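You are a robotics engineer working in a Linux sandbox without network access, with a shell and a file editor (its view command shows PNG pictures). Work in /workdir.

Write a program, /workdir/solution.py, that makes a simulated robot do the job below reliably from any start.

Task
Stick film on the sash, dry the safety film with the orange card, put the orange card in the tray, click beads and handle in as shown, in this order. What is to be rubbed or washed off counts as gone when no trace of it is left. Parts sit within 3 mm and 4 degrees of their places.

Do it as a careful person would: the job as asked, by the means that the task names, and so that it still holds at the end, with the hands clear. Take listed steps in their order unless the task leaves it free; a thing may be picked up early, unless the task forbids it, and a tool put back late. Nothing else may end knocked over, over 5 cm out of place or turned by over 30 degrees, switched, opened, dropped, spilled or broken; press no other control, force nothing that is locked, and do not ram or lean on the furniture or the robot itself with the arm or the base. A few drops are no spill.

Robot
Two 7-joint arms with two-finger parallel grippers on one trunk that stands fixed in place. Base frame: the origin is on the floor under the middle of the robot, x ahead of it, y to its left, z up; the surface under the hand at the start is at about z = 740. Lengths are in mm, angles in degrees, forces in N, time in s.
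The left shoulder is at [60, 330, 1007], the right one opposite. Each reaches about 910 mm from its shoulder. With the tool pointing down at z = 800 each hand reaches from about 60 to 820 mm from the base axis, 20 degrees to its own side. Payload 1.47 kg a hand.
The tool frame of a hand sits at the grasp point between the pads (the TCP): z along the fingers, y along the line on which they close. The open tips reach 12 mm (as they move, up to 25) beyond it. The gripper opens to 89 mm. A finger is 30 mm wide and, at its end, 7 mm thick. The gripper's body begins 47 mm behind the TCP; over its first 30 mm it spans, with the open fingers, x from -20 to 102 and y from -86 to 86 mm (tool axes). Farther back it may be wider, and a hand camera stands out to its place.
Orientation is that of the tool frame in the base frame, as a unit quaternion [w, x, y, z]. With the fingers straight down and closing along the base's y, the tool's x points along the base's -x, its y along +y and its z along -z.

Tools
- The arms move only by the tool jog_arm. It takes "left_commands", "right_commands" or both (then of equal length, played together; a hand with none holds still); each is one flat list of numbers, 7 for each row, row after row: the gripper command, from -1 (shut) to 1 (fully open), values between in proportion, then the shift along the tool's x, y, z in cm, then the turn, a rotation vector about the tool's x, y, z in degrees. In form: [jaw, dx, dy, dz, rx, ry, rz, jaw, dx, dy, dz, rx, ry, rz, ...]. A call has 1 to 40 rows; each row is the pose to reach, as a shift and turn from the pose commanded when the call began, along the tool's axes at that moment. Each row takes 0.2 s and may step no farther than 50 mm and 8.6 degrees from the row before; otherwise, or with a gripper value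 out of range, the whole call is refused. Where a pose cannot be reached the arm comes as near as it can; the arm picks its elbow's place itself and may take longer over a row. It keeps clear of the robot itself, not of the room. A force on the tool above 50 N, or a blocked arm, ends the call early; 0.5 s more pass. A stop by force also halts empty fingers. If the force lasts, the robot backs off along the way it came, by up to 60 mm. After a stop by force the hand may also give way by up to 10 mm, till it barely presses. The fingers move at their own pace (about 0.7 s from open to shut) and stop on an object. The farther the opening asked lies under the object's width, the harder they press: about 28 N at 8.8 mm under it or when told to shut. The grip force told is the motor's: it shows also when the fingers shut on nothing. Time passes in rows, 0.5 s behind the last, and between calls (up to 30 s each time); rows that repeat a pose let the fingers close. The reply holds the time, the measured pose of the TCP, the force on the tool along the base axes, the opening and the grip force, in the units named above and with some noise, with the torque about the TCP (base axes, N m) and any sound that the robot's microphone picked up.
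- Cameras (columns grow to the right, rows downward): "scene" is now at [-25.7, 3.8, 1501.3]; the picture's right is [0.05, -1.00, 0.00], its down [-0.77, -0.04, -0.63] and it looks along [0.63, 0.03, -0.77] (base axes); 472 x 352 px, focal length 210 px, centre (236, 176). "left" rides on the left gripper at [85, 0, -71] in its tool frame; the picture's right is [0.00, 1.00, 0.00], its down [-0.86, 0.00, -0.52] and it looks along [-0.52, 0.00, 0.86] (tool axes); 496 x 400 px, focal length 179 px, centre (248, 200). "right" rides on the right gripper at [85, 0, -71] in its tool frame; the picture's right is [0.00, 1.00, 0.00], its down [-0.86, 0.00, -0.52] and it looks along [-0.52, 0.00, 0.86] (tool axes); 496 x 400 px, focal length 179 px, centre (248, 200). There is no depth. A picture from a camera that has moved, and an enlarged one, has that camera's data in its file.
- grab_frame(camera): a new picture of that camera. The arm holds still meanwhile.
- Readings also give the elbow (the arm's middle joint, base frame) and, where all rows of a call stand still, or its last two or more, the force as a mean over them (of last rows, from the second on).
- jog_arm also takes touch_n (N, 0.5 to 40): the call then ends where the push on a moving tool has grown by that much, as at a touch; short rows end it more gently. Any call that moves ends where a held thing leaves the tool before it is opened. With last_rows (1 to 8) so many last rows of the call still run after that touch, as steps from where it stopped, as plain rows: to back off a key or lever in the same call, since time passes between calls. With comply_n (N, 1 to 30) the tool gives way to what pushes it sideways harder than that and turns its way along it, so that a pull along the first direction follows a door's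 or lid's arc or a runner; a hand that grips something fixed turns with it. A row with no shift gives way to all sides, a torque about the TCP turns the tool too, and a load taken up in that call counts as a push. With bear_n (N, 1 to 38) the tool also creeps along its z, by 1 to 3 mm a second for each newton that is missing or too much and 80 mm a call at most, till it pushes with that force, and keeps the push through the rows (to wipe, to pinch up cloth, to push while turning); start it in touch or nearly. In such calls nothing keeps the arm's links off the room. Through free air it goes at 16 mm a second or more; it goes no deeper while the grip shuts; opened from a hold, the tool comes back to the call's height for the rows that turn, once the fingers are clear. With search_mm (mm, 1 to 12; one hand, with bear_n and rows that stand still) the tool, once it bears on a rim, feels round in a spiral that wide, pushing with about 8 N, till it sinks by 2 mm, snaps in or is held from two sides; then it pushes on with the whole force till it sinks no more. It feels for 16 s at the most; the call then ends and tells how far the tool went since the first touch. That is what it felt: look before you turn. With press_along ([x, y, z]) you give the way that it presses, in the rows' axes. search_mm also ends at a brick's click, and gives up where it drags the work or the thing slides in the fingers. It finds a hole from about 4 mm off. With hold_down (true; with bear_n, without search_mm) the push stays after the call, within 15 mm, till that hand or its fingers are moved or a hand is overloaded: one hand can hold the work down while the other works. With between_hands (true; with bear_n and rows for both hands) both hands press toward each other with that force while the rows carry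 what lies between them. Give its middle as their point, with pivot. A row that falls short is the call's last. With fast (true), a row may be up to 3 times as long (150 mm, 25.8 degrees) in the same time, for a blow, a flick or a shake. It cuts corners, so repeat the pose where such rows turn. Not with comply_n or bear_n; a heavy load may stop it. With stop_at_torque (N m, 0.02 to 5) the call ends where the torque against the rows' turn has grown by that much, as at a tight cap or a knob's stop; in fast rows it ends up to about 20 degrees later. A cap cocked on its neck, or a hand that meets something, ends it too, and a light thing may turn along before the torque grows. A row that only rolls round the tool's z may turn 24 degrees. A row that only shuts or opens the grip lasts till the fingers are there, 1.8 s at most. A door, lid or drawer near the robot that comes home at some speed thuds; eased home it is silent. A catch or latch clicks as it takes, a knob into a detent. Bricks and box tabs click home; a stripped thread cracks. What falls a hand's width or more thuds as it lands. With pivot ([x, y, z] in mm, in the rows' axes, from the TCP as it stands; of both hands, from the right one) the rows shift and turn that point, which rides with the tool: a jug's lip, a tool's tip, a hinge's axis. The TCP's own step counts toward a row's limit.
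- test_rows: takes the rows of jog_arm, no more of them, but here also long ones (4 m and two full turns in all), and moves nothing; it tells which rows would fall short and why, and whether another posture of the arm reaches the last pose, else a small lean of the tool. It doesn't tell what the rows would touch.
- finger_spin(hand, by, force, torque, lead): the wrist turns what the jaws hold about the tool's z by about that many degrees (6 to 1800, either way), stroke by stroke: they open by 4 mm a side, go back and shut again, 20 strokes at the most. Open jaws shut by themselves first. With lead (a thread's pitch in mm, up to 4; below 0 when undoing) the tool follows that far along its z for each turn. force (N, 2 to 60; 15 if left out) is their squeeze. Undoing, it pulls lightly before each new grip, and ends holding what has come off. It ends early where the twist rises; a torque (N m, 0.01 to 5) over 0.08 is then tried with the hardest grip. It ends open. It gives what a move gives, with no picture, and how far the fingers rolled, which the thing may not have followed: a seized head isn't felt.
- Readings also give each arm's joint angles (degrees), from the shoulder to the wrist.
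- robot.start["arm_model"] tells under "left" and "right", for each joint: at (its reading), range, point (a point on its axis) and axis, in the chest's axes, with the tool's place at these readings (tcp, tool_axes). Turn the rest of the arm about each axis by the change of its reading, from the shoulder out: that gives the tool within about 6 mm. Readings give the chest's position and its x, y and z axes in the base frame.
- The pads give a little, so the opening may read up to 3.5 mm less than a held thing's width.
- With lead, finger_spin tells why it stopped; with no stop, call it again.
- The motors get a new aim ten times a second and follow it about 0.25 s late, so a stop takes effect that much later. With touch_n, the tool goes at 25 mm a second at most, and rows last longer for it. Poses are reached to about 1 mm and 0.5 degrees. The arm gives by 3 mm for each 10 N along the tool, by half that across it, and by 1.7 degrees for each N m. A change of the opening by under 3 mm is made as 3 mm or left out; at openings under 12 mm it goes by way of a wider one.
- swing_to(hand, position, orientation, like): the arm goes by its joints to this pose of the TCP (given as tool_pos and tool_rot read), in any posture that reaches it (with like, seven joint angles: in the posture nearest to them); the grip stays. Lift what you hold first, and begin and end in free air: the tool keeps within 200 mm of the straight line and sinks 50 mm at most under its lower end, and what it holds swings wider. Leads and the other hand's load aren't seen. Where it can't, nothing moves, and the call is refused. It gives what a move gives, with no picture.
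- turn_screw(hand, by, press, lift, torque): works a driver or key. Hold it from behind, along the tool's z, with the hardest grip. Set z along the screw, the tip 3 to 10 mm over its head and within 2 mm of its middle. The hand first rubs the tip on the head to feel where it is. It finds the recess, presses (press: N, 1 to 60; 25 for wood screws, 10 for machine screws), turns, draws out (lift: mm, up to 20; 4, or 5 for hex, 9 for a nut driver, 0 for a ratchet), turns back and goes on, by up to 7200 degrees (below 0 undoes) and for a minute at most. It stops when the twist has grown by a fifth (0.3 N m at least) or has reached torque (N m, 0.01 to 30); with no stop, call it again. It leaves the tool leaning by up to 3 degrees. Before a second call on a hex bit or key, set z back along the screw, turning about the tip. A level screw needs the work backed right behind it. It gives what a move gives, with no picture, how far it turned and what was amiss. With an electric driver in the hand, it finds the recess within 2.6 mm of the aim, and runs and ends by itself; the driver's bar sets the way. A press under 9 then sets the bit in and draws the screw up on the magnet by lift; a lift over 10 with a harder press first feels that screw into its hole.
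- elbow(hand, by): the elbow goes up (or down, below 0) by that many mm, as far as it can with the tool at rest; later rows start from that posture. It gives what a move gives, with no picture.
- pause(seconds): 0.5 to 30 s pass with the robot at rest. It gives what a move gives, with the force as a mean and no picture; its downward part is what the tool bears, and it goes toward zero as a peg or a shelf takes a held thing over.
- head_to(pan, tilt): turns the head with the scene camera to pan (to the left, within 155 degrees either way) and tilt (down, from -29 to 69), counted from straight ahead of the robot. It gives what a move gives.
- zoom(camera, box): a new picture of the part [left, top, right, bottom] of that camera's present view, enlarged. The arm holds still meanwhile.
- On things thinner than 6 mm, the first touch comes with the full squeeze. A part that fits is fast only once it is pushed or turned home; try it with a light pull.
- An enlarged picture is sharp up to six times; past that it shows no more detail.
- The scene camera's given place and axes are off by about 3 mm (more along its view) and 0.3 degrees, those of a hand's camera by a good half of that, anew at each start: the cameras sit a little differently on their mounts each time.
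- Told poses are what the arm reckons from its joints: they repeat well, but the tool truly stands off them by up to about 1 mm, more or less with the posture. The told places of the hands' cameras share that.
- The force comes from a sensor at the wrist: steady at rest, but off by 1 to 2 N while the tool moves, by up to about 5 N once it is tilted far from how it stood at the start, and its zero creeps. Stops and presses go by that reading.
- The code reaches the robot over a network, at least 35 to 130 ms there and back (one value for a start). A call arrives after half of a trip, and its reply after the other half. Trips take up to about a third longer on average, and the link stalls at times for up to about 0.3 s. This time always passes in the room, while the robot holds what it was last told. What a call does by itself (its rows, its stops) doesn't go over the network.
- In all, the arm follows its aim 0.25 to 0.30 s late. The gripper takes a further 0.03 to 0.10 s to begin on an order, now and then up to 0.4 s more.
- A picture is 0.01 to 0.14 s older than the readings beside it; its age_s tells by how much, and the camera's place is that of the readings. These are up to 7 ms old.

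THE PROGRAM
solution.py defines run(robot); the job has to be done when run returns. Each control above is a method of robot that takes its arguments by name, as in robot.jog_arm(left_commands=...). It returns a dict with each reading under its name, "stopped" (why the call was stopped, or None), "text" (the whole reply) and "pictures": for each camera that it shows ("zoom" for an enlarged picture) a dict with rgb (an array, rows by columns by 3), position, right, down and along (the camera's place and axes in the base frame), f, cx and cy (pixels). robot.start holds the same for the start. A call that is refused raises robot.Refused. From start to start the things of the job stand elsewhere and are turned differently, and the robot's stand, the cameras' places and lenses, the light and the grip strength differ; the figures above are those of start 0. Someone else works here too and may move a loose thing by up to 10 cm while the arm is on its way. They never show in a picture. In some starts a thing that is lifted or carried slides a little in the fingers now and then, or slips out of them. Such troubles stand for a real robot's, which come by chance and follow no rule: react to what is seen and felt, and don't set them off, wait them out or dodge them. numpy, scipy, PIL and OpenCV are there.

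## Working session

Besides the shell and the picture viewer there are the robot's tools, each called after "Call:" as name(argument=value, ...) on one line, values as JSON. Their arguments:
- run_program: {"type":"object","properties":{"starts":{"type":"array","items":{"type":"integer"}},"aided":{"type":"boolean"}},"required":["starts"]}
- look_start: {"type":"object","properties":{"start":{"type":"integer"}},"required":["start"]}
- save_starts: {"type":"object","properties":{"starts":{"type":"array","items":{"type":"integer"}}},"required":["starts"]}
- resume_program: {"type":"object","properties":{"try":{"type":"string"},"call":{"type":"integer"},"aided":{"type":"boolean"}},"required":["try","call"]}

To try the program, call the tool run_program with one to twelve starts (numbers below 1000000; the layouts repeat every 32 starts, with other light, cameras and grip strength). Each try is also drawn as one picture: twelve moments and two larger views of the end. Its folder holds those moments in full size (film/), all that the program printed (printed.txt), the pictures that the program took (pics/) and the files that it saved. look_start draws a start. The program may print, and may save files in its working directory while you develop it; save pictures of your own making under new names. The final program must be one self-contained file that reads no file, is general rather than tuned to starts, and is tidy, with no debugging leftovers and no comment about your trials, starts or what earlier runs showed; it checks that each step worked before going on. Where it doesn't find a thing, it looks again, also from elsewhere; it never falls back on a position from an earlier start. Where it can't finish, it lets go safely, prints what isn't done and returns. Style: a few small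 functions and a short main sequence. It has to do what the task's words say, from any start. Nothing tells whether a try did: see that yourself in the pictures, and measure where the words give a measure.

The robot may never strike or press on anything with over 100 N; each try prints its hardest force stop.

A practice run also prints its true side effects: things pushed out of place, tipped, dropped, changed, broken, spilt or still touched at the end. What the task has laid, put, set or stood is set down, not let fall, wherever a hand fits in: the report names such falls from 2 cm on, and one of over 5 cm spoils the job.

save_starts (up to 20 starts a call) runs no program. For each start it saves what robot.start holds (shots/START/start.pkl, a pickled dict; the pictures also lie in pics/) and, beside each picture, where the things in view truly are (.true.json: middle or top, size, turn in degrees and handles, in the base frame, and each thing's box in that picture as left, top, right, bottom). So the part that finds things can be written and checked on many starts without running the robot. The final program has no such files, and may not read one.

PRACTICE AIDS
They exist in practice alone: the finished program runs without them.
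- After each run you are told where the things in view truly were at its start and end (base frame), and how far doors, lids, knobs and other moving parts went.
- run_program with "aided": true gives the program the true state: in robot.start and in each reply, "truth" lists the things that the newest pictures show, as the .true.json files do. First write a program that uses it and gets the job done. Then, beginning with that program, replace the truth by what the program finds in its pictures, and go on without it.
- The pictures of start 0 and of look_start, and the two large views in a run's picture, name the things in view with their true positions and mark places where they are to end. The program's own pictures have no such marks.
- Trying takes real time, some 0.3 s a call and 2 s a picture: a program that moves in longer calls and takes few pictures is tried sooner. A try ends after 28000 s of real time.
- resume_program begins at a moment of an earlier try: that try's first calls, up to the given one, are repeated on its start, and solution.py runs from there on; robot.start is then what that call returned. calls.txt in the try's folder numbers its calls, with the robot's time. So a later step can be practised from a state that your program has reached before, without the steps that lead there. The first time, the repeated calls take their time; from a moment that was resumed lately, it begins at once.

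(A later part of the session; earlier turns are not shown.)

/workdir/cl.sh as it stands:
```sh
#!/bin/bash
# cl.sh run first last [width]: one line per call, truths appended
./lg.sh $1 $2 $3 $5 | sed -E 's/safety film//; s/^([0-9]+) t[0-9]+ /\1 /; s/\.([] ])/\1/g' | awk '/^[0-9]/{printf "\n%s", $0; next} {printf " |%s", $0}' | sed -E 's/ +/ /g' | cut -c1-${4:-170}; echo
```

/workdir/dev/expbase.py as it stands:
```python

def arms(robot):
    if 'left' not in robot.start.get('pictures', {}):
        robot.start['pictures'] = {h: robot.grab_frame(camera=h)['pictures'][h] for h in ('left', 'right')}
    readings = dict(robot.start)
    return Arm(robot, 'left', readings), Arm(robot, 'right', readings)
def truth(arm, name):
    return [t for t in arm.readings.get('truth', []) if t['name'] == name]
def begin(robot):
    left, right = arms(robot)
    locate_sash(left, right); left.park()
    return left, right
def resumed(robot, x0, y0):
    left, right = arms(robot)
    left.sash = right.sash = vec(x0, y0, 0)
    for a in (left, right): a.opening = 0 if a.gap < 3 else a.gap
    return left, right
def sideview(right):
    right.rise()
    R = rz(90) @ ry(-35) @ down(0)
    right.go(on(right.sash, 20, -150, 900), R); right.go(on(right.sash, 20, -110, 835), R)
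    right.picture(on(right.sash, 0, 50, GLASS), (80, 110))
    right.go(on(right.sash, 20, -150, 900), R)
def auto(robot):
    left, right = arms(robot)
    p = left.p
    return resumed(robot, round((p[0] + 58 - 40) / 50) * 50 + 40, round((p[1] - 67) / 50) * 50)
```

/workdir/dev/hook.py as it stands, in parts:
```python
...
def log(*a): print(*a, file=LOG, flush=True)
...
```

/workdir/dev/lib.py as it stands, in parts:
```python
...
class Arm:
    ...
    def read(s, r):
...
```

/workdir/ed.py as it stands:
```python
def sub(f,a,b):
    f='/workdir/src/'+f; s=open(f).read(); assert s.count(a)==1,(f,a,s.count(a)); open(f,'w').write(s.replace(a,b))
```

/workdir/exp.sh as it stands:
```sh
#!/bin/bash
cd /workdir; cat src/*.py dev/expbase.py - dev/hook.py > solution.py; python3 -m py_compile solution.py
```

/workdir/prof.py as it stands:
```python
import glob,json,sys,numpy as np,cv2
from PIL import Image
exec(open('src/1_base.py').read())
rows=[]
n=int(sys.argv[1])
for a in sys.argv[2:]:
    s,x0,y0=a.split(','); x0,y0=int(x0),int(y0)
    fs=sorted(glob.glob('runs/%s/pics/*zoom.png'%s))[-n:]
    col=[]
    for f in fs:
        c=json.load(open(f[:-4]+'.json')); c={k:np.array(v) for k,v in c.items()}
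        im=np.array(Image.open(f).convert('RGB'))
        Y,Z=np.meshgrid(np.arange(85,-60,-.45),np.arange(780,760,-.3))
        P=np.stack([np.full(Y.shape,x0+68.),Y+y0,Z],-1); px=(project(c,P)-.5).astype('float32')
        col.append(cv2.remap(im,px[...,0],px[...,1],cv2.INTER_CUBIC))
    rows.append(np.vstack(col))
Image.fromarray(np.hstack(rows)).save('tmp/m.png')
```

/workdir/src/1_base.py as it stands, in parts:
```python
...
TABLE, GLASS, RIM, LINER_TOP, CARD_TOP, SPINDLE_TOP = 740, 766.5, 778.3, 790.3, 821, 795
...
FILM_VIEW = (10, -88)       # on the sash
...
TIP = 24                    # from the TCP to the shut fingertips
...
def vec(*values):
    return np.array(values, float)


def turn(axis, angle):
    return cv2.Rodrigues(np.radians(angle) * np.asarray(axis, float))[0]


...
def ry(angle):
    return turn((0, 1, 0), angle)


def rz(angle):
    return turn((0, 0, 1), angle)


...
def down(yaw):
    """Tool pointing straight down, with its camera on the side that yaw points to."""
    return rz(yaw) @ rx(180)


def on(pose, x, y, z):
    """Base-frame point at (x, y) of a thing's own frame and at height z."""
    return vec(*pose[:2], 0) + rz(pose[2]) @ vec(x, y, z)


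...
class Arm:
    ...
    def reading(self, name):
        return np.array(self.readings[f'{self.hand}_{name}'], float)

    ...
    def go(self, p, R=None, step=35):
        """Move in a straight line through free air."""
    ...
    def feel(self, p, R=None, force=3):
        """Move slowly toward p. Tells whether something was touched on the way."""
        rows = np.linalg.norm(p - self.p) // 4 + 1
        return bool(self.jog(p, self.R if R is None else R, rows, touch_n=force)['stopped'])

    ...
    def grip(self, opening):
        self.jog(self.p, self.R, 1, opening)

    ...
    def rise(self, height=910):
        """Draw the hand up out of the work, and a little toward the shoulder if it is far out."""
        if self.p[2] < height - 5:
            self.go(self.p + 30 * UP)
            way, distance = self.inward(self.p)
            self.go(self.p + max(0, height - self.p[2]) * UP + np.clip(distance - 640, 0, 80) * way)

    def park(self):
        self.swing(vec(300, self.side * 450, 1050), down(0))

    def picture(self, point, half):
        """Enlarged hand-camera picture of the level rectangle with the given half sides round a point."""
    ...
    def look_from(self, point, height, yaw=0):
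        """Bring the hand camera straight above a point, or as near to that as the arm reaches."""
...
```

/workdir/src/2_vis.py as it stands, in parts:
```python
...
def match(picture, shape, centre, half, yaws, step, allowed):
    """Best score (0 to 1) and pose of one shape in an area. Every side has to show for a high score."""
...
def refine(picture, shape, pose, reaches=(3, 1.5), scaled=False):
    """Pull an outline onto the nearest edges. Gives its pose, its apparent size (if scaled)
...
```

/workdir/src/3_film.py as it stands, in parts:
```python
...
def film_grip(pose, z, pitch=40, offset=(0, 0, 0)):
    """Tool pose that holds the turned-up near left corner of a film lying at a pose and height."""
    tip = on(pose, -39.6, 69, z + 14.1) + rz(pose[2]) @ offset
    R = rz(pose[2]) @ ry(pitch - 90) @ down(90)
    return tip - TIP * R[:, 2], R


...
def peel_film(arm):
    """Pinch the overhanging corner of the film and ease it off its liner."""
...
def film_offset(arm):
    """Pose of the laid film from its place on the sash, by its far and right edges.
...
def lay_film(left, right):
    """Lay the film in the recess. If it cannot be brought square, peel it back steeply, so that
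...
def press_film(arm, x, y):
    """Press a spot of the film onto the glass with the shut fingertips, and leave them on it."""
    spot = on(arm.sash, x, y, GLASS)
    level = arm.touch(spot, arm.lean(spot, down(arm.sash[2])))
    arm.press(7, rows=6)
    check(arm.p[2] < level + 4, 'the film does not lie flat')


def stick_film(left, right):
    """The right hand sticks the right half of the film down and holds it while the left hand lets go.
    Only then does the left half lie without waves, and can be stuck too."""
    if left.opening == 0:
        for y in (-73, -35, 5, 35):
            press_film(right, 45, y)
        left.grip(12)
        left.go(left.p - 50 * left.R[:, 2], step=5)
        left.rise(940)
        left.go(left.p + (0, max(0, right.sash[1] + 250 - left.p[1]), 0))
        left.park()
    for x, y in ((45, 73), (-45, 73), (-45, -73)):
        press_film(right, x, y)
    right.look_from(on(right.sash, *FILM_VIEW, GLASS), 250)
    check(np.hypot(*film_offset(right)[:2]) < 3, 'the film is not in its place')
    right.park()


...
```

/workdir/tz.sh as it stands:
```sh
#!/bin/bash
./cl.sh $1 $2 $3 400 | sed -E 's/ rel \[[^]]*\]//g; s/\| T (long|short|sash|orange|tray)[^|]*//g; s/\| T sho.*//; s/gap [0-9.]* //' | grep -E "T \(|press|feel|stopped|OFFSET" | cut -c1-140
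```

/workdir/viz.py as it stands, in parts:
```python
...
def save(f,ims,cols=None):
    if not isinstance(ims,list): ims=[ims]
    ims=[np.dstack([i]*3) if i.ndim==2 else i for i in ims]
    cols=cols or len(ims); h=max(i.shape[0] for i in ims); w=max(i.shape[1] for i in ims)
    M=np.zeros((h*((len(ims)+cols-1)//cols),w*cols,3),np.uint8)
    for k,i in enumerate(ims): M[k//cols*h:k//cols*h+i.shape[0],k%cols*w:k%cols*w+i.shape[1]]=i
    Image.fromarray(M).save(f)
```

```bash
cd /workdir && python3 - <<'E'
from ed import sub
sub('3_film.py', """        for y in (-73, -35, 5, 35):
            press_film(right, 45, y)
""", """        press_film(right, 45, -73)
        press_film(right, 45, -35)
""")
E
cat > tmp/e_fold.py <<'E'
def fg(pose, z, pitch=40, offset=(0, 0, 0), fold=90):
    tip = on(pose, -39.6, 69, z + 14.1) + rz(pose[2]) @ offset
    R = rz(pose[2]) @ turn(rz(fold)[:, 0], pitch) @ ry(-90) @ down(90)
    return tip - TIP * R[:, 2], R
def unroll2(arm, place, fold, alpha, off):
    arm.go(*film_grip(place, GLASS, 15, (10, -110, 200)), step=15)
    for angle, pitch, k in ((65, 15, 0), (50, 15, 0), (35, 20, .5), (20, 28, 1), (8, 36, 1)):
        sin, cos = np.sin(np.radians(angle)), np.cos(np.radians(angle))
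        arm.go(*fg(place, GLASS, pitch + k * (alpha - 40), vec(10 * sin, -170 * (1 - cos) - 12 * sin, 170 * sin) + k * vec(*off[:2], 0), 90 + k * (fold - 90)), step=8)
    arm.go(*fg(place, GLASS + 16, alpha, off, fold), step=8)
    arm.feel(*fg(place, GLASS + 7, alpha, off, fold), force=2)
def run(robot):
    left, right = begin(robot)
    peel_film(left)
    place = vec(*on(left.sash, -.2, -1.9, 0)[:2], left.sash[2] - .4)
    for fold, alpha, off in VARS:
        unroll2(left, place, fold, alpha, off)
        right.look_from(on(right.sash, *FILM_VIEW, GLASS), 250)
        print(fold, alpha, off, film_offset(right).round(1), left.reading('contact_force').round(1), left.p.round(1))
        left.picture(on(left.sash,68,10,GLASS+4),(12,85))
        right.park()
        left.go(*film_grip(place, GLASS + 7, 20, (8, -112, 112)), step=4)
VARS = [(90, 40, (0,0,0)), (75, 42, (1,-1.5,0)), (60, 45, (1.9,-3.1,0)), (50, 48, (2,-4.5,1))]
E
./exp.sh < tmp/e_fold.py
```

```text
(no output)
```

Call:
run_program(starts=[163], aided=true)

```text
start 163: the program ran to its end; ended at 172 s after 94 calls; force stops 0; side effects: sash film is still touched; picture: runs/080_start163/film.png
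truly, at the start (base frame, mm): safety film middle [594.0, 160.0, 790.0], turned -90.0 degrees; orange card middle [413.0, 85.0, 785.0], turned -90.0 degrees; tray top [434.0, 233.0, 744.0], turned -89.0 degrees; long bead middle [592.0, -569.0, 745.0], turned 17.0 degrees; short bead middle [380.0, -224.0, 745.0], turned 164.0 degrees; long bead middle [678.0, -410.0, 745.0], turned 67.0 degrees; short bead middle [590.0, -411.0, 745.0], turned 9.0 degrees; sash handle middle [497.0, -393.0, 749.0], turned -44.0 degrees; drip tray middle [434.0, 233.0, 751.0], turned -89.0 degrees; small sash middle [540.0, -150.0, 773.0], turned -90.0 degrees
truly, at the end (base frame, mm): safety film middle [547.0, -210.0, 836.0], turned -101.0 degrees; orange card middle [413.0, 85.0, 785.0], turned -90.0 degrees; tray top [434.0, 233.0, 744.0], turned -89.0 degrees; long bead middle [592.0, -569.0, 745.0], turned 17.0 degrees; short bead middle [380.0, -224.0, 745.0], turned 164.0 degrees; long bead middle [678.0, -410.0, 745.0], turned 67.0 degrees; short bead middle [590.0, -411.0, 745.0], turned 9.0 degrees; sash handle middle [497.0, -393.0, 749.0], turned -44.0 degrees; small sash middle [540.0, -150.0, 773.0], turned -90.0 degrees; sash leaflet middle [853.0, -145.0, 873.0], turned -87.0 degrees
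90 40 (0, 0, 0) [nan nan nan] [-0.5 -1.2 -0.1] [482.  -82.1 802.3]
75 42 (1, -1.5, 0) [-2.4  0.8 -2.5] [ 0.4 -1.3  0.4] [482.8 -85.2 812.5]
60 45 (1.9, -3.1, 0) [nan nan nan] [-1.2 -1.2  1.4] [483.6 -87.6 812.8]
50 48 (2, -4.5, 1) [-0.  -0.5 -0. ] [ 0.9 -1.4  3.1] [483.1 -91.8 812.6]
```

```bash
cd /workdir && ./tz.sh 080_start163 30 95 | grep -E "feel|OFFSET"; ls runs/080_start163/pics | tail -12; python3 - <<'E'
import glob
from PIL import Image
fs=sorted(glob.glob('runs/080_start163/pics/*zoom.png'))[-8:]
ims=[Image.open(f).convert('RGB') for f in fs]
W=Image.new('RGB',(1400,640))
for k in range(4):
    a=ims[2*k]; a.thumbnail((350,400)); W.paste(a,(350*k,0))
    b=ims[2*k+1]; b.thumbnail((350,300)); W.paste(b,(350*k,340))
W.save('tmp/m.png')
E
```

```text
42 l unroll2/feel {'t': 2} [481.9 -82.2 802] F [0 -1 0] | T (540, -152, 784) -90 7 (766, 801)
56 l unroll2/feel {'t': 2} [483.1 -85.6 812] F [0 -1 0] TOUCH | T (538, -152, 791) -91 14 (766, 816)
70 l unroll2/feel {'t': 2} [484.9 -88.4 812.6] F [-1 -1 2] TOUCH | T (535, -135, 797) 111 97 (766, 827)
88 l unroll2/feel {'t': 2} [483.1 -91.9 812.5] F [1 -1 2] TOUCH | T (540, -101, 796) -96 79 (766, 825)
91 r film_offset/picture [482.5 -237.2 930.1] F [0 0 0] | refine [540.21 -149.58 0] 1 1.0 | refine [540.2 -150.04 -0.03] 1 0.9 | FILM_OFFSET
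076_zoom.json
076_zoom.png
077_zoom.json
077_zoom.png
093_zoom.json
093_zoom.png
094_zoom.json
094_zoom.png
114_zoom.json
114_zoom.png
115_zoom.json
115_zoom.png
```

View /workdir/tmp/m.png

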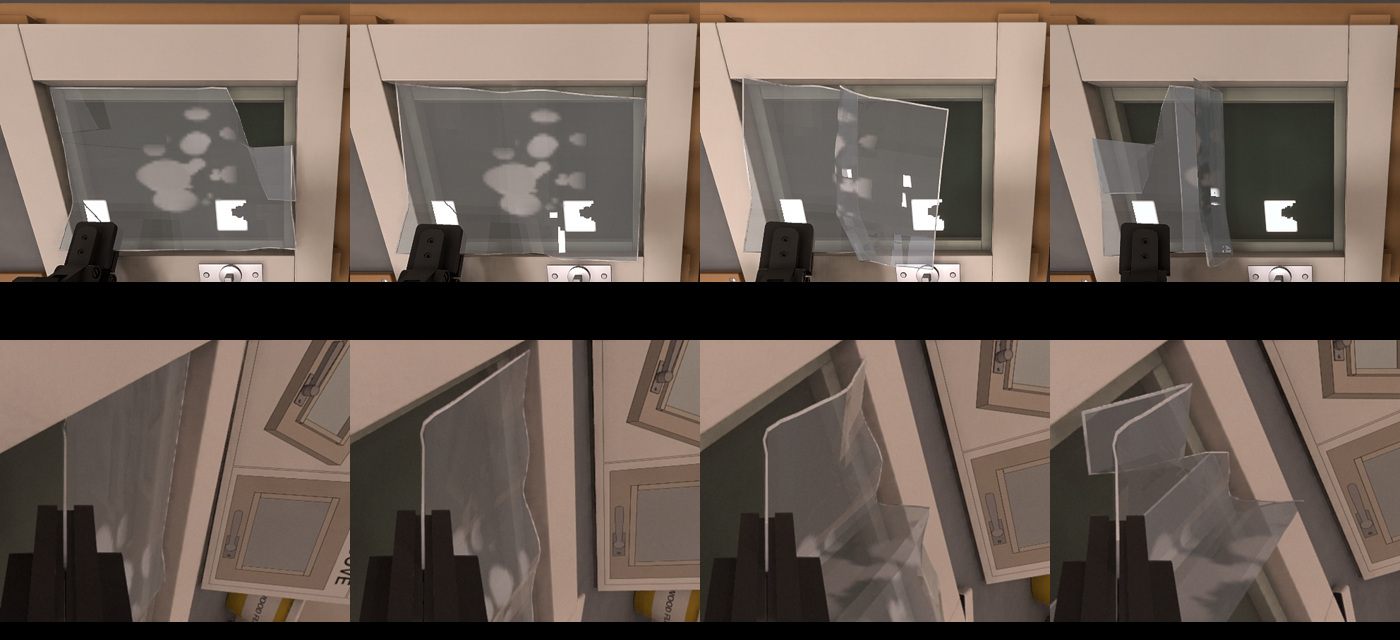

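```bash
cd /workdir && cat > tmp/e_lift.py <<'E'
def fg(pose, z, pitch=40, offset=(0, 0, 0), fold=90):
    tip = on(pose, -39.6, 69, z + 14.1) + rz(pose[2]) @ offset
    R = rz(pose[2]) @ turn(rz(fold)[:, 0], pitch) @ ry(-90) @ down(90)
    return tip - TIP * R[:, 2], R
def run(robot):
    left, right = begin(robot)
    peel_film(left); lay_film(left, right)
    pic = lambda: left.picture(on(left.sash,68,10,GLASS+4),(12,85))
    pic()
    press_film(right, 45, -73); press_film(right, 45, -35)
    pic()
    place = vec(*on(left.sash, -.2, -1.9, 0)[:2], left.sash[2] - .4)
    d = (left.p - film_grip(place, GLASS + 7)[0]) * (1, 1, 0)
    for fold, alpha, off in VARS:
        p, R = fg(place, GLASS + 7, alpha, off, fold)
        left.go(p + d, R, step=3)
        print(fold, alpha, off, left.reading('contact_force').round(1))
        pic()
    left.grip(12)
    left.go(left.p - 50 * left.R[:, 2], step=5)
    pic()
    left.rise(940)
    left.go(left.p + (0, max(0, right.sash[1] + 250 - left.p[1]), 0))
    left.park()
    press_film(right, 45, 73)
VARS = [(90, 38, (.7,-1.5,8)), (90, 36, (1.4,-3.3,17)), (80, 36, (1.4,-5,20))]
E
./exp.sh < tmp/e_lift.py
```

```text
(no output)
```

Call:
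run_program(starts=[163,162,166], aided=true)

```text
start 163: the program ran to its end; ended at 119 s after 77 calls; force stops 0; side effects: sash film is still touched; picture: runs/081_start163/film.png
truly, at the start (base frame, mm): safety film middle [594.0, 160.0, 790.0], turned -90.0 degrees; orange card middle [413.0, 85.0, 785.0], turned -90.0 degrees; tray top [434.0, 233.0, 744.0], turned -89.0 degrees; long bead middle [592.0, -569.0, 745.0], turned 17.0 degrees; short bead middle [380.0, -224.0, 745.0], turned 164.0 degrees; long bead middle [678.0, -410.0, 745.0], turned 67.0 degrees; short bead middle [590.0, -411.0, 745.0], turned 9.0 degrees; sash handle middle [497.0, -393.0, 749.0], turned -44.0 degrees; drip tray middle [434.0, 233.0, 751.0], turned -89.0 degrees; small sash middle [540.0, -150.0, 773.0], turned -90.0 degrees
truly, at the end (base frame, mm): safety film middle [540.0, -150.0, 767.0], turned -90.0 degrees; orange card middle [413.0, 85.0, 785.0], turned -90.0 degrees; tray top [434.0, 233.0, 744.0], turned -89.0 degrees; long bead middle [592.0, -569.0, 745.0], turned 17.0 degrees; short bead middle [380.0, -224.0, 745.0], turned 164.0 degrees; long bead middle [678.0, -410.0, 745.0], turned 67.0 degrees; short bead middle [590.0, -411.0, 745.0], turned 9.0 degrees; sash handle middle [497.0, -393.0, 749.0], turned -44.0 degrees; small sash middle [540.0, -150.0, 773.0], turned -90.0 degrees; sash leaflet middle [853.0, -145.0, 873.0], turned -87.0 degrees; drip tray middle [434.0, 233.0, 751.0], turned -89.0 degrees; frame primer tub middle [960.0, 150.0, 785.0], turned -78.0 degrees
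90 38 (0.7, -1.5, 8) [ 0.  -1.6 -0.1]
90 36 (1.4, -3.3, 17) [ 2.5 -3.8 -1.9]
80 36 (1.4, -5, 20) [ 2.7 -3.5 -1.6]

start 162: the program ran to its end; ended at 121 s after 77 calls; force stops 0; side effects: sash film is still touched; picture: runs/081_start162/film.png
truly, at the start (base frame, mm): safety film middle [644.0, 310.0, 790.0], turned -90.0 degrees; orange card middle [463.0, 235.0, 785.0], turned -90.0 degrees; tray top [513.0, 432.0, 744.0], turned -101.0 degrees; long bead middle [665.0, -368.0, 745.0], turned -114.0 degrees; short bead middle [452.0, -220.0, 745.0], turned 71.0 degrees; long bead middle [767.0, -136.0, 745.0], turned -106.0 degrees; short bead middle [428.0, -57.0, 745.0], turned -170.0 degrees; sash handle middle [483.0, -343.0, 749.0], turned -128.0 degrees; small sash middle [590.0, 0.0, 773.0], turned -90.0 degrees; drip tray middle [513.0, 432.0, 751.0], turned -101.0 degrees
truly, at the end (base frame, mm): safety film middle [589.0, 0.0, 767.0], turned -91.0 degrees; orange card middle [463.0, 235.0, 785.0], turned -90.0 degrees; tray top [513.0, 432.0, 744.0], turned -101.0 degrees; long bead middle [665.0, -368.0, 745.0], turned -114.0 degrees; short bead middle [452.0, -220.0, 745.0], turned 71.0 degrees; long bead middle [767.0, -136.0, 745.0], turned -106.0 degrees; short bead middle [428.0, -57.0, 745.0], turned -170.0 degrees; sash handle middle [483.0, -343.0, 749.0], turned -128.0 degrees; small sash middle [590.0, 0.0, 773.0], turned -90.0 degrees; sash leaflet middle [935.0, -13.0, 873.0], turned -88.0 degrees; drip tray middle [513.0, 432.0, 751.0], turned -101.0 degrees; frame primer tub middle [1010.0, 300.0, 785.0], turned -78.0 degrees
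90 38 (0.7, -1.5, 8) [ 0.6 -0.2 -1.9]
90 36 (1.4, -3.3, 17) [ 2.  -1.2 -3.1]
80 36 (1.4, -5, 20) [ 2.5 -1.1 -3.1]

start 166: the program ran to its end; ended at 120 s after 77 calls; force stops 0; side effects: sash film is still touched; picture: runs/081_start166/film.png
truly, at the start (base frame, mm): safety film middle [644.0, 310.0, 790.0], turned -90.0 degrees; orange card middle [463.0, 235.0, 785.0], turned -90.0 degrees; tray top [524.0, 433.0, 744.0], turned -84.0 degrees; long bead middle [557.0, -244.0, 745.0], turned 159.0 degrees; short bead middle [626.0, -430.0, 745.0], turned 71.0 degrees; long bead middle [698.0, -353.0, 745.0], turned -170.0 degrees; short bead middle [759.0, -135.0, 745.0], turned 174.0 degrees; sash handle middle [437.0, 2.0, 749.0], turned -76.0 degrees; small sash middle [590.0, 0.0, 773.0], turned -90.0 degrees; drip tray middle [524.0, 433.0, 751.0], turned -84.0 degrees
truly, at the end (base frame, mm): safety film middle [590.0, 2.0, 773.0], turned -92.0 degrees; orange card middle [463.0, 235.0, 785.0], turned -90.0 degrees; tray top [524.0, 433.0, 744.0], turned -84.0 degrees; long bead middle [557.0, -244.0, 745.0], turned 159.0 degrees; long bead middle [698.0, -353.0, 745.0], turned -170.0 degrees; short bead middle [759.0, -135.0, 745.0], turned 174.0 degrees; sash handle middle [437.0, 2.0, 749.0], turned -76.0 degrees; small sash middle [590.0, 1.0, 773.0], turned -90.0 degrees; sash leaflet middle [918.0, 7.0, 873.0], turned -91.0 degrees; drip tray middle [524.0, 433.0, 751.0], turned -84.0 degrees; frame primer tub middle [1010.0, 300.0, 785.0], turned -78.0 degrees
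90 38 (0.7, -1.5, 8) [-1.8  0.2  0. ]
90 36 (1.4, -3.3, 17) [-1.6  1.7  0.6]
80 36 (1.4, -5, 20) [0.7 1.1 0. ]
GAVE UP the film does not lie flat
```

```bash
cd /workdir && python3 prof.py 6 081_start163,540,-150 081_start162,590,0 081_start166,590,0 && for s in 163 162 166; do ./tz.sh 081_start$s 42 95 | cut -c1-150; echo; done
```

```text
42 l unroll_film/feel {'t': 2} [482.5 -82.4 803.3] F [0 -1 0] | T (540, -151, 785) -91 7 (766, 803)
43 r look_from/swing [482.2 -237 929.2] F [0 0 0] | T (540, -151, 785) -90 7 (766, 803)
45 r film_offset/picture [482 -237.4 929.5] F [0 0 0] | refine [540.61 -150.07 0.01] 1 1.0 | refine [540.66 -150.83 -0.19] 1 1.0 | FILM_OFFS
50 r touch/feel {'t': 3} [585.7 -222.6 791.4] F [0 0 0] TOUCH
51 r press_film/press {'b': 7} [585.9 -222.5 791.3] F [-3 0 6] | T (540, -151, 785) -91 6 (766, 803)
56 r touch/feel {'t': 3} [586.2 -184 791.2] F [0 0 0] TOUCH
57 r press_film/press {'b': 7} [586.5 -183.9 791.1] F [-2 -1 6] 
59 l go [483.4 -83.3 810.9] F [0 -2 0] | T (541, -152, 789) -92 17 (766, 811)
61 l go [483.7 -85.5 818] F [2 -4 -2] | T (542, -153, 792) -95 27 (766, 818)
63 l go [483.1 -87.9 822.1] F [3 -4 -2] | T (541, -152, 796) -94 30 (766, 825)
65 l grip [481.6 -88 822.1] F [-1 -2 0] | T (540, -149, 788) -90 5 (766, 810)
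66 l go [441 -89.5 850] F [0 -1 0] | T (540, -150, 768) -90 3 (766, 769)
72 r touch/go [585 -184.4 821.7] F [0 0 0] | T (540, -150, 767) -90 0 (766, 767)
76 r touch/feel {'t': 3} [585.3 -76.1 791.3] F [0 0 0] TOUCH
77 r press_film/press {'b': 7} [585.3 -76 791.2] F [-4 -2 7] 

42 l unroll_film/feel {'t': 2} [532.7 67.1 803.7] F [0 0 -1] | T (590, -1, 785) -91 8 (766, 804)
45 r film_offset/picture [531.6 -87.8 929.5] F [0 0 0] | refine [589.59 1.06 0.14] 1 1.0 | refine [589.55 0.78 -0.76] 1 0.96 | FILM_OFFSET [
50 r touch/feel {'t': 3} [633.9 -72.3 791.1] F [0 0 0] TOUCH
51 r press_film/press {'b': 7} [634.8 -71.9 791.3] F [-3 -1 7] | T (590, -1, 785) -91 7 (766, 804)
56 r touch/feel {'t': 3} [634.2 -34.1 791.3] F [0 0 1] TOUCH
57 r press_film/press {'b': 7} [635.8 -33.2 791.2] F [-2 0 7] 
59 l go [532.9 65.7 810.2] F [1 0 -2] | T (590, -1, 788) -92 18 (766, 811)
60 l picture [532.9 65.7 810.2] F [1 0 -2] | T (590, -1, 788) -92 18 (766, 810)
61 l go [534.3 63.8 818.5] F [2 -1 -3] | T (591, -2, 793) -96 28 (766, 819)
63 l go [533 62.4 820.9] F [2 -1 -3] | T (590, -2, 795) -95 28 (766, 824)
64 l picture [533 62.4 820.9] F [2 -1 -3] | T (590, -2, 795) -95 29 (766, 824)
65 l grip [531.8 62.2 821.9] F [-1 1 -2] | T (589, -1, 793) -91 13 (766, 820)
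66 l go [490.6 60.4 850.3] F [0 1 -2] | T (589, 0, 768) -91 4 (766, 770)
72 r touch/go [634.9 -33.8 821] F [0 0 0] | T (589, 0, 767) -91 0 (766, 767)
76 r touch/feel {'t': 3} [634.7 73.9 791.6] F [0 0 1] TOUCH
77 r press_film/press {'b': 7} [634.5 74 791.5] F [-2 -2 7] 

42 l unroll_film/feel {'t': 2} [534.8 66.7 807.1] F [3 -1 0] TOUCH | T (591, -1, 787) -91 7 (766, 807)
45 r film_offset/picture [532.8 -88.2 930.3] F [0 0 0] | refine [589.75 1.09 -0] 1 1.0 | refine [591.47 0.41 -0.27] 1 0.97 | FILM_OFFSET [1.
50 r touch/feel {'t': 3} [636.6 -72.1 791.5] F [0 0 1] TOUCH | T (589, 0, 786) -91 9 (766, 806)
51 r press_film/press {'b': 7} [636.8 -72 791.4] F [-1 -1 6] | T (589, 0, 786) -91 10 (766, 806)
52 r touch/go [636.3 -72.1 819.5] F [0 0 0] | T (589, 0, 786) -91 12 (766, 806)
56 r touch/feel {'t': 3} [636.4 -34.5 791.5] F [0 0 1] TOUCH
57 r press_film/press {'b': 7} [636.7 -34.2 791.4] F [-2 -2 7] 
59 l go [531.8 66 811] F [-2 0 0] | T (589, -1, 789) -91 21 (766, 811)
60 l picture [531.8 66 811] F [-2 0 0] | T (589, 0, 788) -91 21 (766, 811)
61 l go [534 64.2 818.9] F [-2 2 1] | T (590, -1, 792) -95 29 (766, 819)
62 l picture [534 64.2 818.9] F [-2 2 1] | T (591, -1, 793) -95 29 (766, 819)
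63 l go [533.2 62.3 820.7] F [1 1 0] | T (589, -1, 795) -92 32 (766, 823)
64 l picture [533.2 62.3 820.7] F [1 1 0] | T (589, -1, 795) -92 33 (766, 823)
65 l grip [533.3 61.9 820.3] F [0 1 0] | T (589, -1, 792) -92 33 (766, 818)
66 l go [492.7 61 849.7] F [0 0 0] | T (590, 2, 773) -92 1 (766, 780)
72 r touch/go [635.7 -34.5 821] F [0 0 0] | T (590, 2, 773) -92 0 (766, 779)
76 r touch/feel {'t': 3} [635.3 73.8 801.1] F [0 0 1] TOUCH
77 r press_film/press {'b': 7} [635.7 74.4 799.8] F [-1 -2 6] | FAILED the film does not lie flat
```

View /workdir/tmp/m.png

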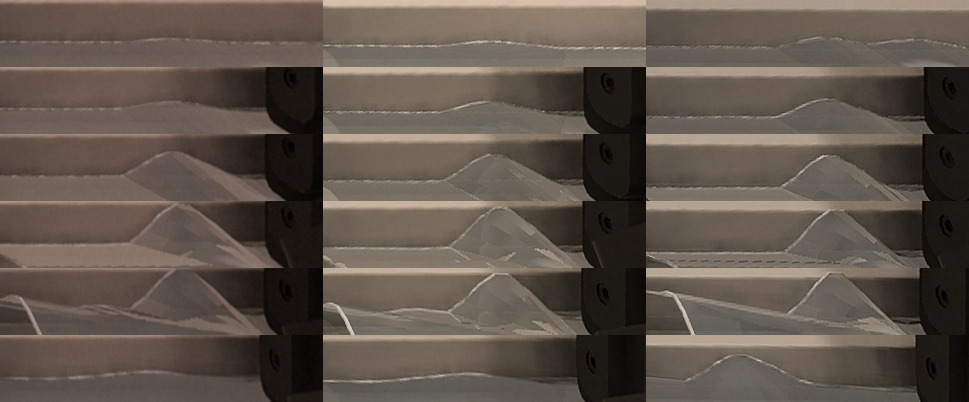

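```bash
cd /workdir && sed -i 's/^VARS = .*/VARS = [(90, 40, (0,0,-3)), (90, 40, (0,0,-6)), (90, 35, (-1,0,-7))]/' tmp/e_lift.py && ./exp.sh < tmp/e_lift.py
```

```text
(no output)
```

Call:
run_program(starts=[163,162,166], aided=true)

```text
start 163: the program ran to its end; ended at 107 s after 69 calls; force stops 1, the hardest at 50 N; side effects: none; picture: runs/082_start163/film.png
truly, at the start (base frame, mm): safety film middle [594.0, 160.0, 790.0], turned -90.0 degrees; orange card middle [413.0, 85.0, 785.0], turned -90.0 degrees; tray top [434.0, 233.0, 744.0], turned -89.0 degrees; long bead middle [592.0, -569.0, 745.0], turned 17.0 degrees; short bead middle [380.0, -224.0, 745.0], turned 164.0 degrees; long bead middle [678.0, -410.0, 745.0], turned 67.0 degrees; short bead middle [590.0, -411.0, 745.0], turned 9.0 degrees; sash handle middle [497.0, -393.0, 749.0], turned -44.0 degrees; drip tray middle [434.0, 233.0, 751.0], turned -89.0 degrees; small sash middle [540.0, -150.0, 773.0], turned -90.0 degrees
truly, at the end (base frame, mm): safety film middle [540.0, -143.0, 785.0], turned -93.0 degrees; orange card middle [413.0, 85.0, 785.0], turned -90.0 degrees; tray top [434.0, 233.0, 744.0], turned -89.0 degrees; long bead middle [592.0, -569.0, 745.0], turned 17.0 degrees; short bead middle [380.0, -224.0, 745.0], turned 164.0 degrees; long bead middle [678.0, -410.0, 745.0], turned 67.0 degrees; short bead middle [590.0, -411.0, 745.0], turned 9.0 degrees; sash handle middle [497.0, -393.0, 749.0], turned -44.0 degrees; small sash middle [540.0, -150.0, 773.0], turned -90.0 degrees; sash leaflet middle [853.0, -145.0, 873.0], turned -87.0 degrees; drip tray middle [434.0, 233.0, 751.0], turned -89.0 degrees
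90 40 (0, 0, -3) [-1.8  0.4  3.3]
90 40 (0, 0, -6) [-5.   4.4  9.7]
90 35 (-1, 0, -7) [-5.5  5.4 10.7]
GAVE UP stopped in row 7 (left hand): the force on the tool passed its limit at 50 N (the readings are from after the stop); the commanded pose is now the measured one

start 162: the program ran to its end; ended at 128 s after 81 calls; force stops 0; side effects: sash film is still touched; picture: runs/082_start162/film.png
truly, at the start (base frame, mm): safety film middle [644.0, 310.0, 790.0], turned -90.0 degrees; orange card middle [463.0, 235.0, 785.0], turned -90.0 degrees; tray top [513.0, 432.0, 744.0], turned -101.0 degrees; long bead middle [665.0, -368.0, 745.0], turned -114.0 degrees; short bead middle [452.0, -220.0, 745.0], turned 71.0 degrees; long bead middle [767.0, -136.0, 745.0], turned -106.0 degrees; short bead middle [428.0, -57.0, 745.0], turned -170.0 degrees; sash handle middle [483.0, -343.0, 749.0], turned -128.0 degrees; small sash middle [590.0, 0.0, 773.0], turned -90.0 degrees; drip tray middle [513.0, 432.0, 751.0], turned -101.0 degrees
truly, at the end (base frame, mm): safety film middle [588.0, 0.0, 767.0], turned -90.0 degrees; orange card middle [463.0, 235.0, 785.0], turned -90.0 degrees; tray top [513.0, 432.0, 744.0], turned -101.0 degrees; long bead middle [665.0, -368.0, 745.0], turned -114.0 degrees; short bead middle [452.0, -220.0, 745.0], turned 71.0 degrees; long bead middle [767.0, -136.0, 745.0], turned -106.0 degrees; short bead middle [428.0, -57.0, 745.0], turned -170.0 degrees; sash handle middle [483.0, -343.0, 749.0], turned -128.0 degrees; small sash middle [590.0, 0.0, 773.0], turned -90.0 degrees; sash leaflet middle [935.0, -13.0, 873.0], turned -88.0 degrees; drip tray middle [513.0, 432.0, 751.0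], turned -101.0 degrees; frame primer tub middle [1010.0, 300.0, 785.0], turned -78.0 degrees
90 40 (0, 0, -3) [ 0.2  0.2 -1.4]
90 40 (0, 0, -6) [-2.   0.1  1. ]
90 35 (-1, 0, -7) [-5.2  2.5  3.1]

start 166: the program ran to its end; ended at 102 s after 66 calls; force stops 1, the hardest at 141 N; side effects: sash is still touched; sash film is still touched; picture: runs/082_start166/film.png
truly, at the start (base frame, mm): safety film middle [644.0, 310.0, 790.0], turned -90.0 degrees; orange card middle [463.0, 235.0, 785.0], turned -90.0 degrees; tray top [524.0, 433.0, 744.0], turned -84.0 degrees; long bead middle [557.0, -244.0, 745.0], turned 159.0 degrees; short bead middle [626.0, -430.0, 745.0], turned 71.0 degrees; long bead middle [698.0, -353.0, 745.0], turned -170.0 degrees; short bead middle [759.0, -135.0, 745.0], turned 174.0 degrees; sash handle middle [437.0, 2.0, 749.0], turned -76.0 degrees; small sash middle [590.0, 0.0, 773.0], turned -90.0 degrees; drip tray middle [524.0, 433.0, 751.0], turned -84.0 degrees
truly, at the end (base frame, mm): safety film middle [581.0, -22.0, 830.0], turned -71.0 degrees; orange card middle [463.0, 235.0, 785.0], turned -90.0 degrees; tray top [524.0, 433.0, 744.0], turned -84.0 degrees; long bead middle [557.0, -244.0, 745.0], turned 159.0 degrees; long bead middle [698.0, -353.0, 745.0], turned -170.0 degrees; short bead middle [759.0, -135.0, 745.0], turned 174.0 degrees; sash handle middle [437.0, 2.0, 749.0], turned -76.0 degrees; small sash middle [575.0, -43.0, 819.0], turned -70.0 degrees; sash leaflet middle [918.0, 7.0, 873.0], turned -91.0 degrees; drip tray middle [524.0, 433.0, 751.0], turned -84.0 degrees
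90 40 (0, 0, -3) [0.  1.4 0.8]
90 40 (0, 0, -6) [-2.4  4.8  6.2]
90 35 (-1, 0, -7) [-3.1  5.8  9.5]
GAVE UP stopped in row 7 (left hand): the force on the tool passed its limit at 141 N (the readings are from after the stop); the commanded pose is now the measured one
```

```bash
cd /workdir && python3 prof.py 5 082_start163,540,-150 082_start166,590,0 && cp tmp/m.png tmp/m1.png && python3 prof.py 6 082_start162,590,0 && python3 - <<'E'
from PIL import Image
a,b=Image.open('tmp/m1.png'),Image.open('tmp/m.png')
W=Image.new('RGB',(a.width+b.width,b.height)); W.paste(a,(0,0)); W.paste(b,(a.width,0)); W.save('tmp/m.png')
E
for s in 163 162 166; do ./tz.sh 082_start$s 56 95 | cut -c1-150; echo; done
```

```text
58 r touch/feel {'t': 3} [585.9 -183.7 791.5] F [0 0 0] TOUCH
59 r press_film/press {'b': 7} [586.1 -183.6 791.4] F [-2 -1 7] 
61 l go [483.3 -82.3 801.5] F [-2 0 3] | T (542, -150, 784) -90 6 (766, 801)
63 l go [483.2 -82.4 800.4] F [-3 3 8] | T (542, -150, 783) -90 6 (766, 800)
65 l picture [483.4 -81.9 798.3] F [-5 4 10] | T (542, -150, 783) -90 6 (766, 799)
66 l go [481.4 -82.3 794.1] F [-6 5 11] | T (542, -150, 781) -90 6 (766, 796)
68 l grip [481.8 -82.4 795.3] F [1 -1 1] | T (542, -150, 780) -90 6 (766, 793)
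69 l go [457.7 -84.1 802] F [-1 -2 0] stopped in row 7 (left hand): the force on the tool passed its limit at 50 N (the readings are from af

56 r touch/go [636 -71.2 821.9] F [1 0 1] | T (589, -1, 785) -91 8 (766, 803)
57 r touch/go [635.1 -71.9 823.7] F [0 0 0] | T (589, -1, 784) -91 8 (766, 802)
60 r touch/feel {'t': 3} [635.8 -33.7 791.1] F [0 0 1] TOUCH
61 r press_film/press {'b': 7} [636.1 -33.5 791] F [-2 -1 7] 
63 l go [531.6 67.7 800.6] F [0 0 -1] | T (589, -1, 783) -91 5 (766, 800)
64 l picture [531.6 67.7 800.6] F [0 0 -1] | T (589, -1, 783) -91 4 (766, 800)
65 l go [530.8 67.6 798] F [-2 0 1] | T (589, -1, 782) -91 2 (766, 798)
67 l go [528.4 67.6 794] F [-5 2 3] | T (589, -1, 780) -91 1 (766, 794)
69 l grip [529.3 67.7 795.9] F [1 1 2] | T (589, -1, 779) -91 1 (766, 791)
70 l go [489 68 821.6] F [0 0 -2] | T (588, 0, 768) -90 0 (766, 769)
80 r touch/feel {'t': 3} [634.2 73.7 792.8] F [0 0 1] TOUCH | T (588, 0, 767) -90 0 (766, 768)
81 r press_film/press {'b': 7} [634.4 74.2 791.8] F [-2 -1 7] 

56 r touch/feel {'t': 3} [635.9 -34.4 791.7] F [0 0 1] TOUCH
57 r press_film/press {'b': 7} [636.1 -34.3 791.6] F [-2 -2 7] 
59 l go [533.4 67.8 801] F [0 1 1] | T (590, 0, 783) -91 6 (766, 800)
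63 l go [531 68.1 795.2] F [-3 6 10] | T (590, 0, 781) -91 6 (766, 796)
65 l grip [531.3 68.2 795.8] F [1 1 3] | T (590, 0, 780) -91 6 (766, 793)
66 l go [515.1 53.3 868] F [-3 1 5] thud stopped in row 7 (left hand): the force on the tool passed its limit at 141 N (the readings are fro
```

View /workdir/tmp/m.png

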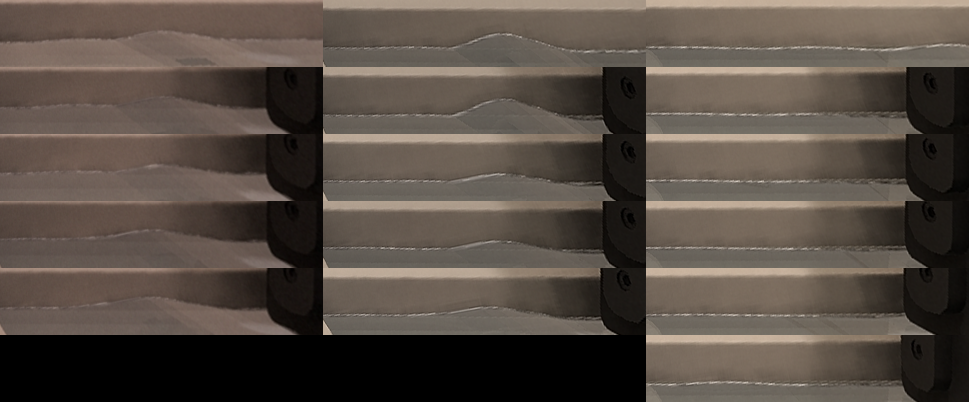

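```bash
cd /workdir && cat > tmp/e_mid.py <<'E'
def run(robot):
    left, right = begin(robot)
    peel_film(left); lay_film(left, right)
    pic = lambda: left.picture(on(left.sash,68,10,GLASS+4),(12,85))
    pic()
    for y in YS:
        try: press_film(right, 47, y)
        except Failed as e: print(y, e)
        pic()
    left.grip(12)
    left.go(left.p - 50 * left.R[:, 2], step=5)
    pic()
    left.rise(940)
    left.go(left.p + (0, max(0, right.sash[1] + 250 - left.p[1]), 0))
    left.park()
    press_film(right, 45, 73)
YS = (12, -30, -73)
E
./exp.sh < tmp/e_mid.py
cat > pz.py <<'E'
import re,glob,sys
for d in sorted(glob.glob('runs/'+sys.argv[1])):
    L=open(d+'/log.txt').read().split('\n'); out=[]; cur=''; on=False
    for l in L:
        m=re.match(r'(\d+) t\d+ (.) (\S+) .*?\[([^\]]*)\]',l)
        if m:
            cur=m.group(3)
            if 'press_film' in l: on=True
            if 'take_card' in l or 'survey' in l and on: break
            if 'touch/feel' in l: z=float(m.group(4).split()[2])
            if 'press_film/press' in l: out.append('P%.0f>%.0f'%(z-791.3,float(m.group(4).split()[2])-791.3))
            if on and m.group(2)=='l' and cur.endswith('grip'): out.append('open')
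            if 'stopped in' in l: out.append('STOP')
        elif 'FILM_OFFSET' in l: out.append('('+' '.join('%.1f'%float(x) for x in re.findall(r'-?\d+\.?\d*|nan',l.split('OFFSET')[1]))+')')
        elif on and 'T safety film' in l and 'open' in out and not cur.endswith('grip'):
            v=re.findall(r'-?\d+\.?\d*',l); out.append('%d/%d'%(float(v[4]),float(v[6])-766))
    print(d[5:].replace('start',''),*out)
E
cat > pa.py <<'E'
import glob,re,sys,subprocess
args=[]
for d in sorted(glob.glob('runs/'+sys.argv[2])):
    L=open(d+'/log.txt').read()
    m=re.findall(r'refine \[ *(\S+) +(\S+) .*\n.*refine.*\n.*FILM_OFFSET',L)[0]
    args.append('%s,%d,%d'%(d[5:],round((float(m[0])-40)/50)*50+40,round(float(m[1])/50)*50))
import numpy as np
from PIL import Image
rows=[]
for k in range(0,len(args),4):
    subprocess.run(['python3','prof.py',sys.argv[1]]+args[k:k+4],check=True); rows.append(Image.open('tmp/m.png').copy())
W=Image.new('RGB',(rows[0].width,sum(r.height+8 for r in rows)),'blue')
for k,r in enumerate(rows): W.paste(r,(0,k*(r.height+8)))
W.save('tmp/m.png')
E
```

```text
(no output)
```

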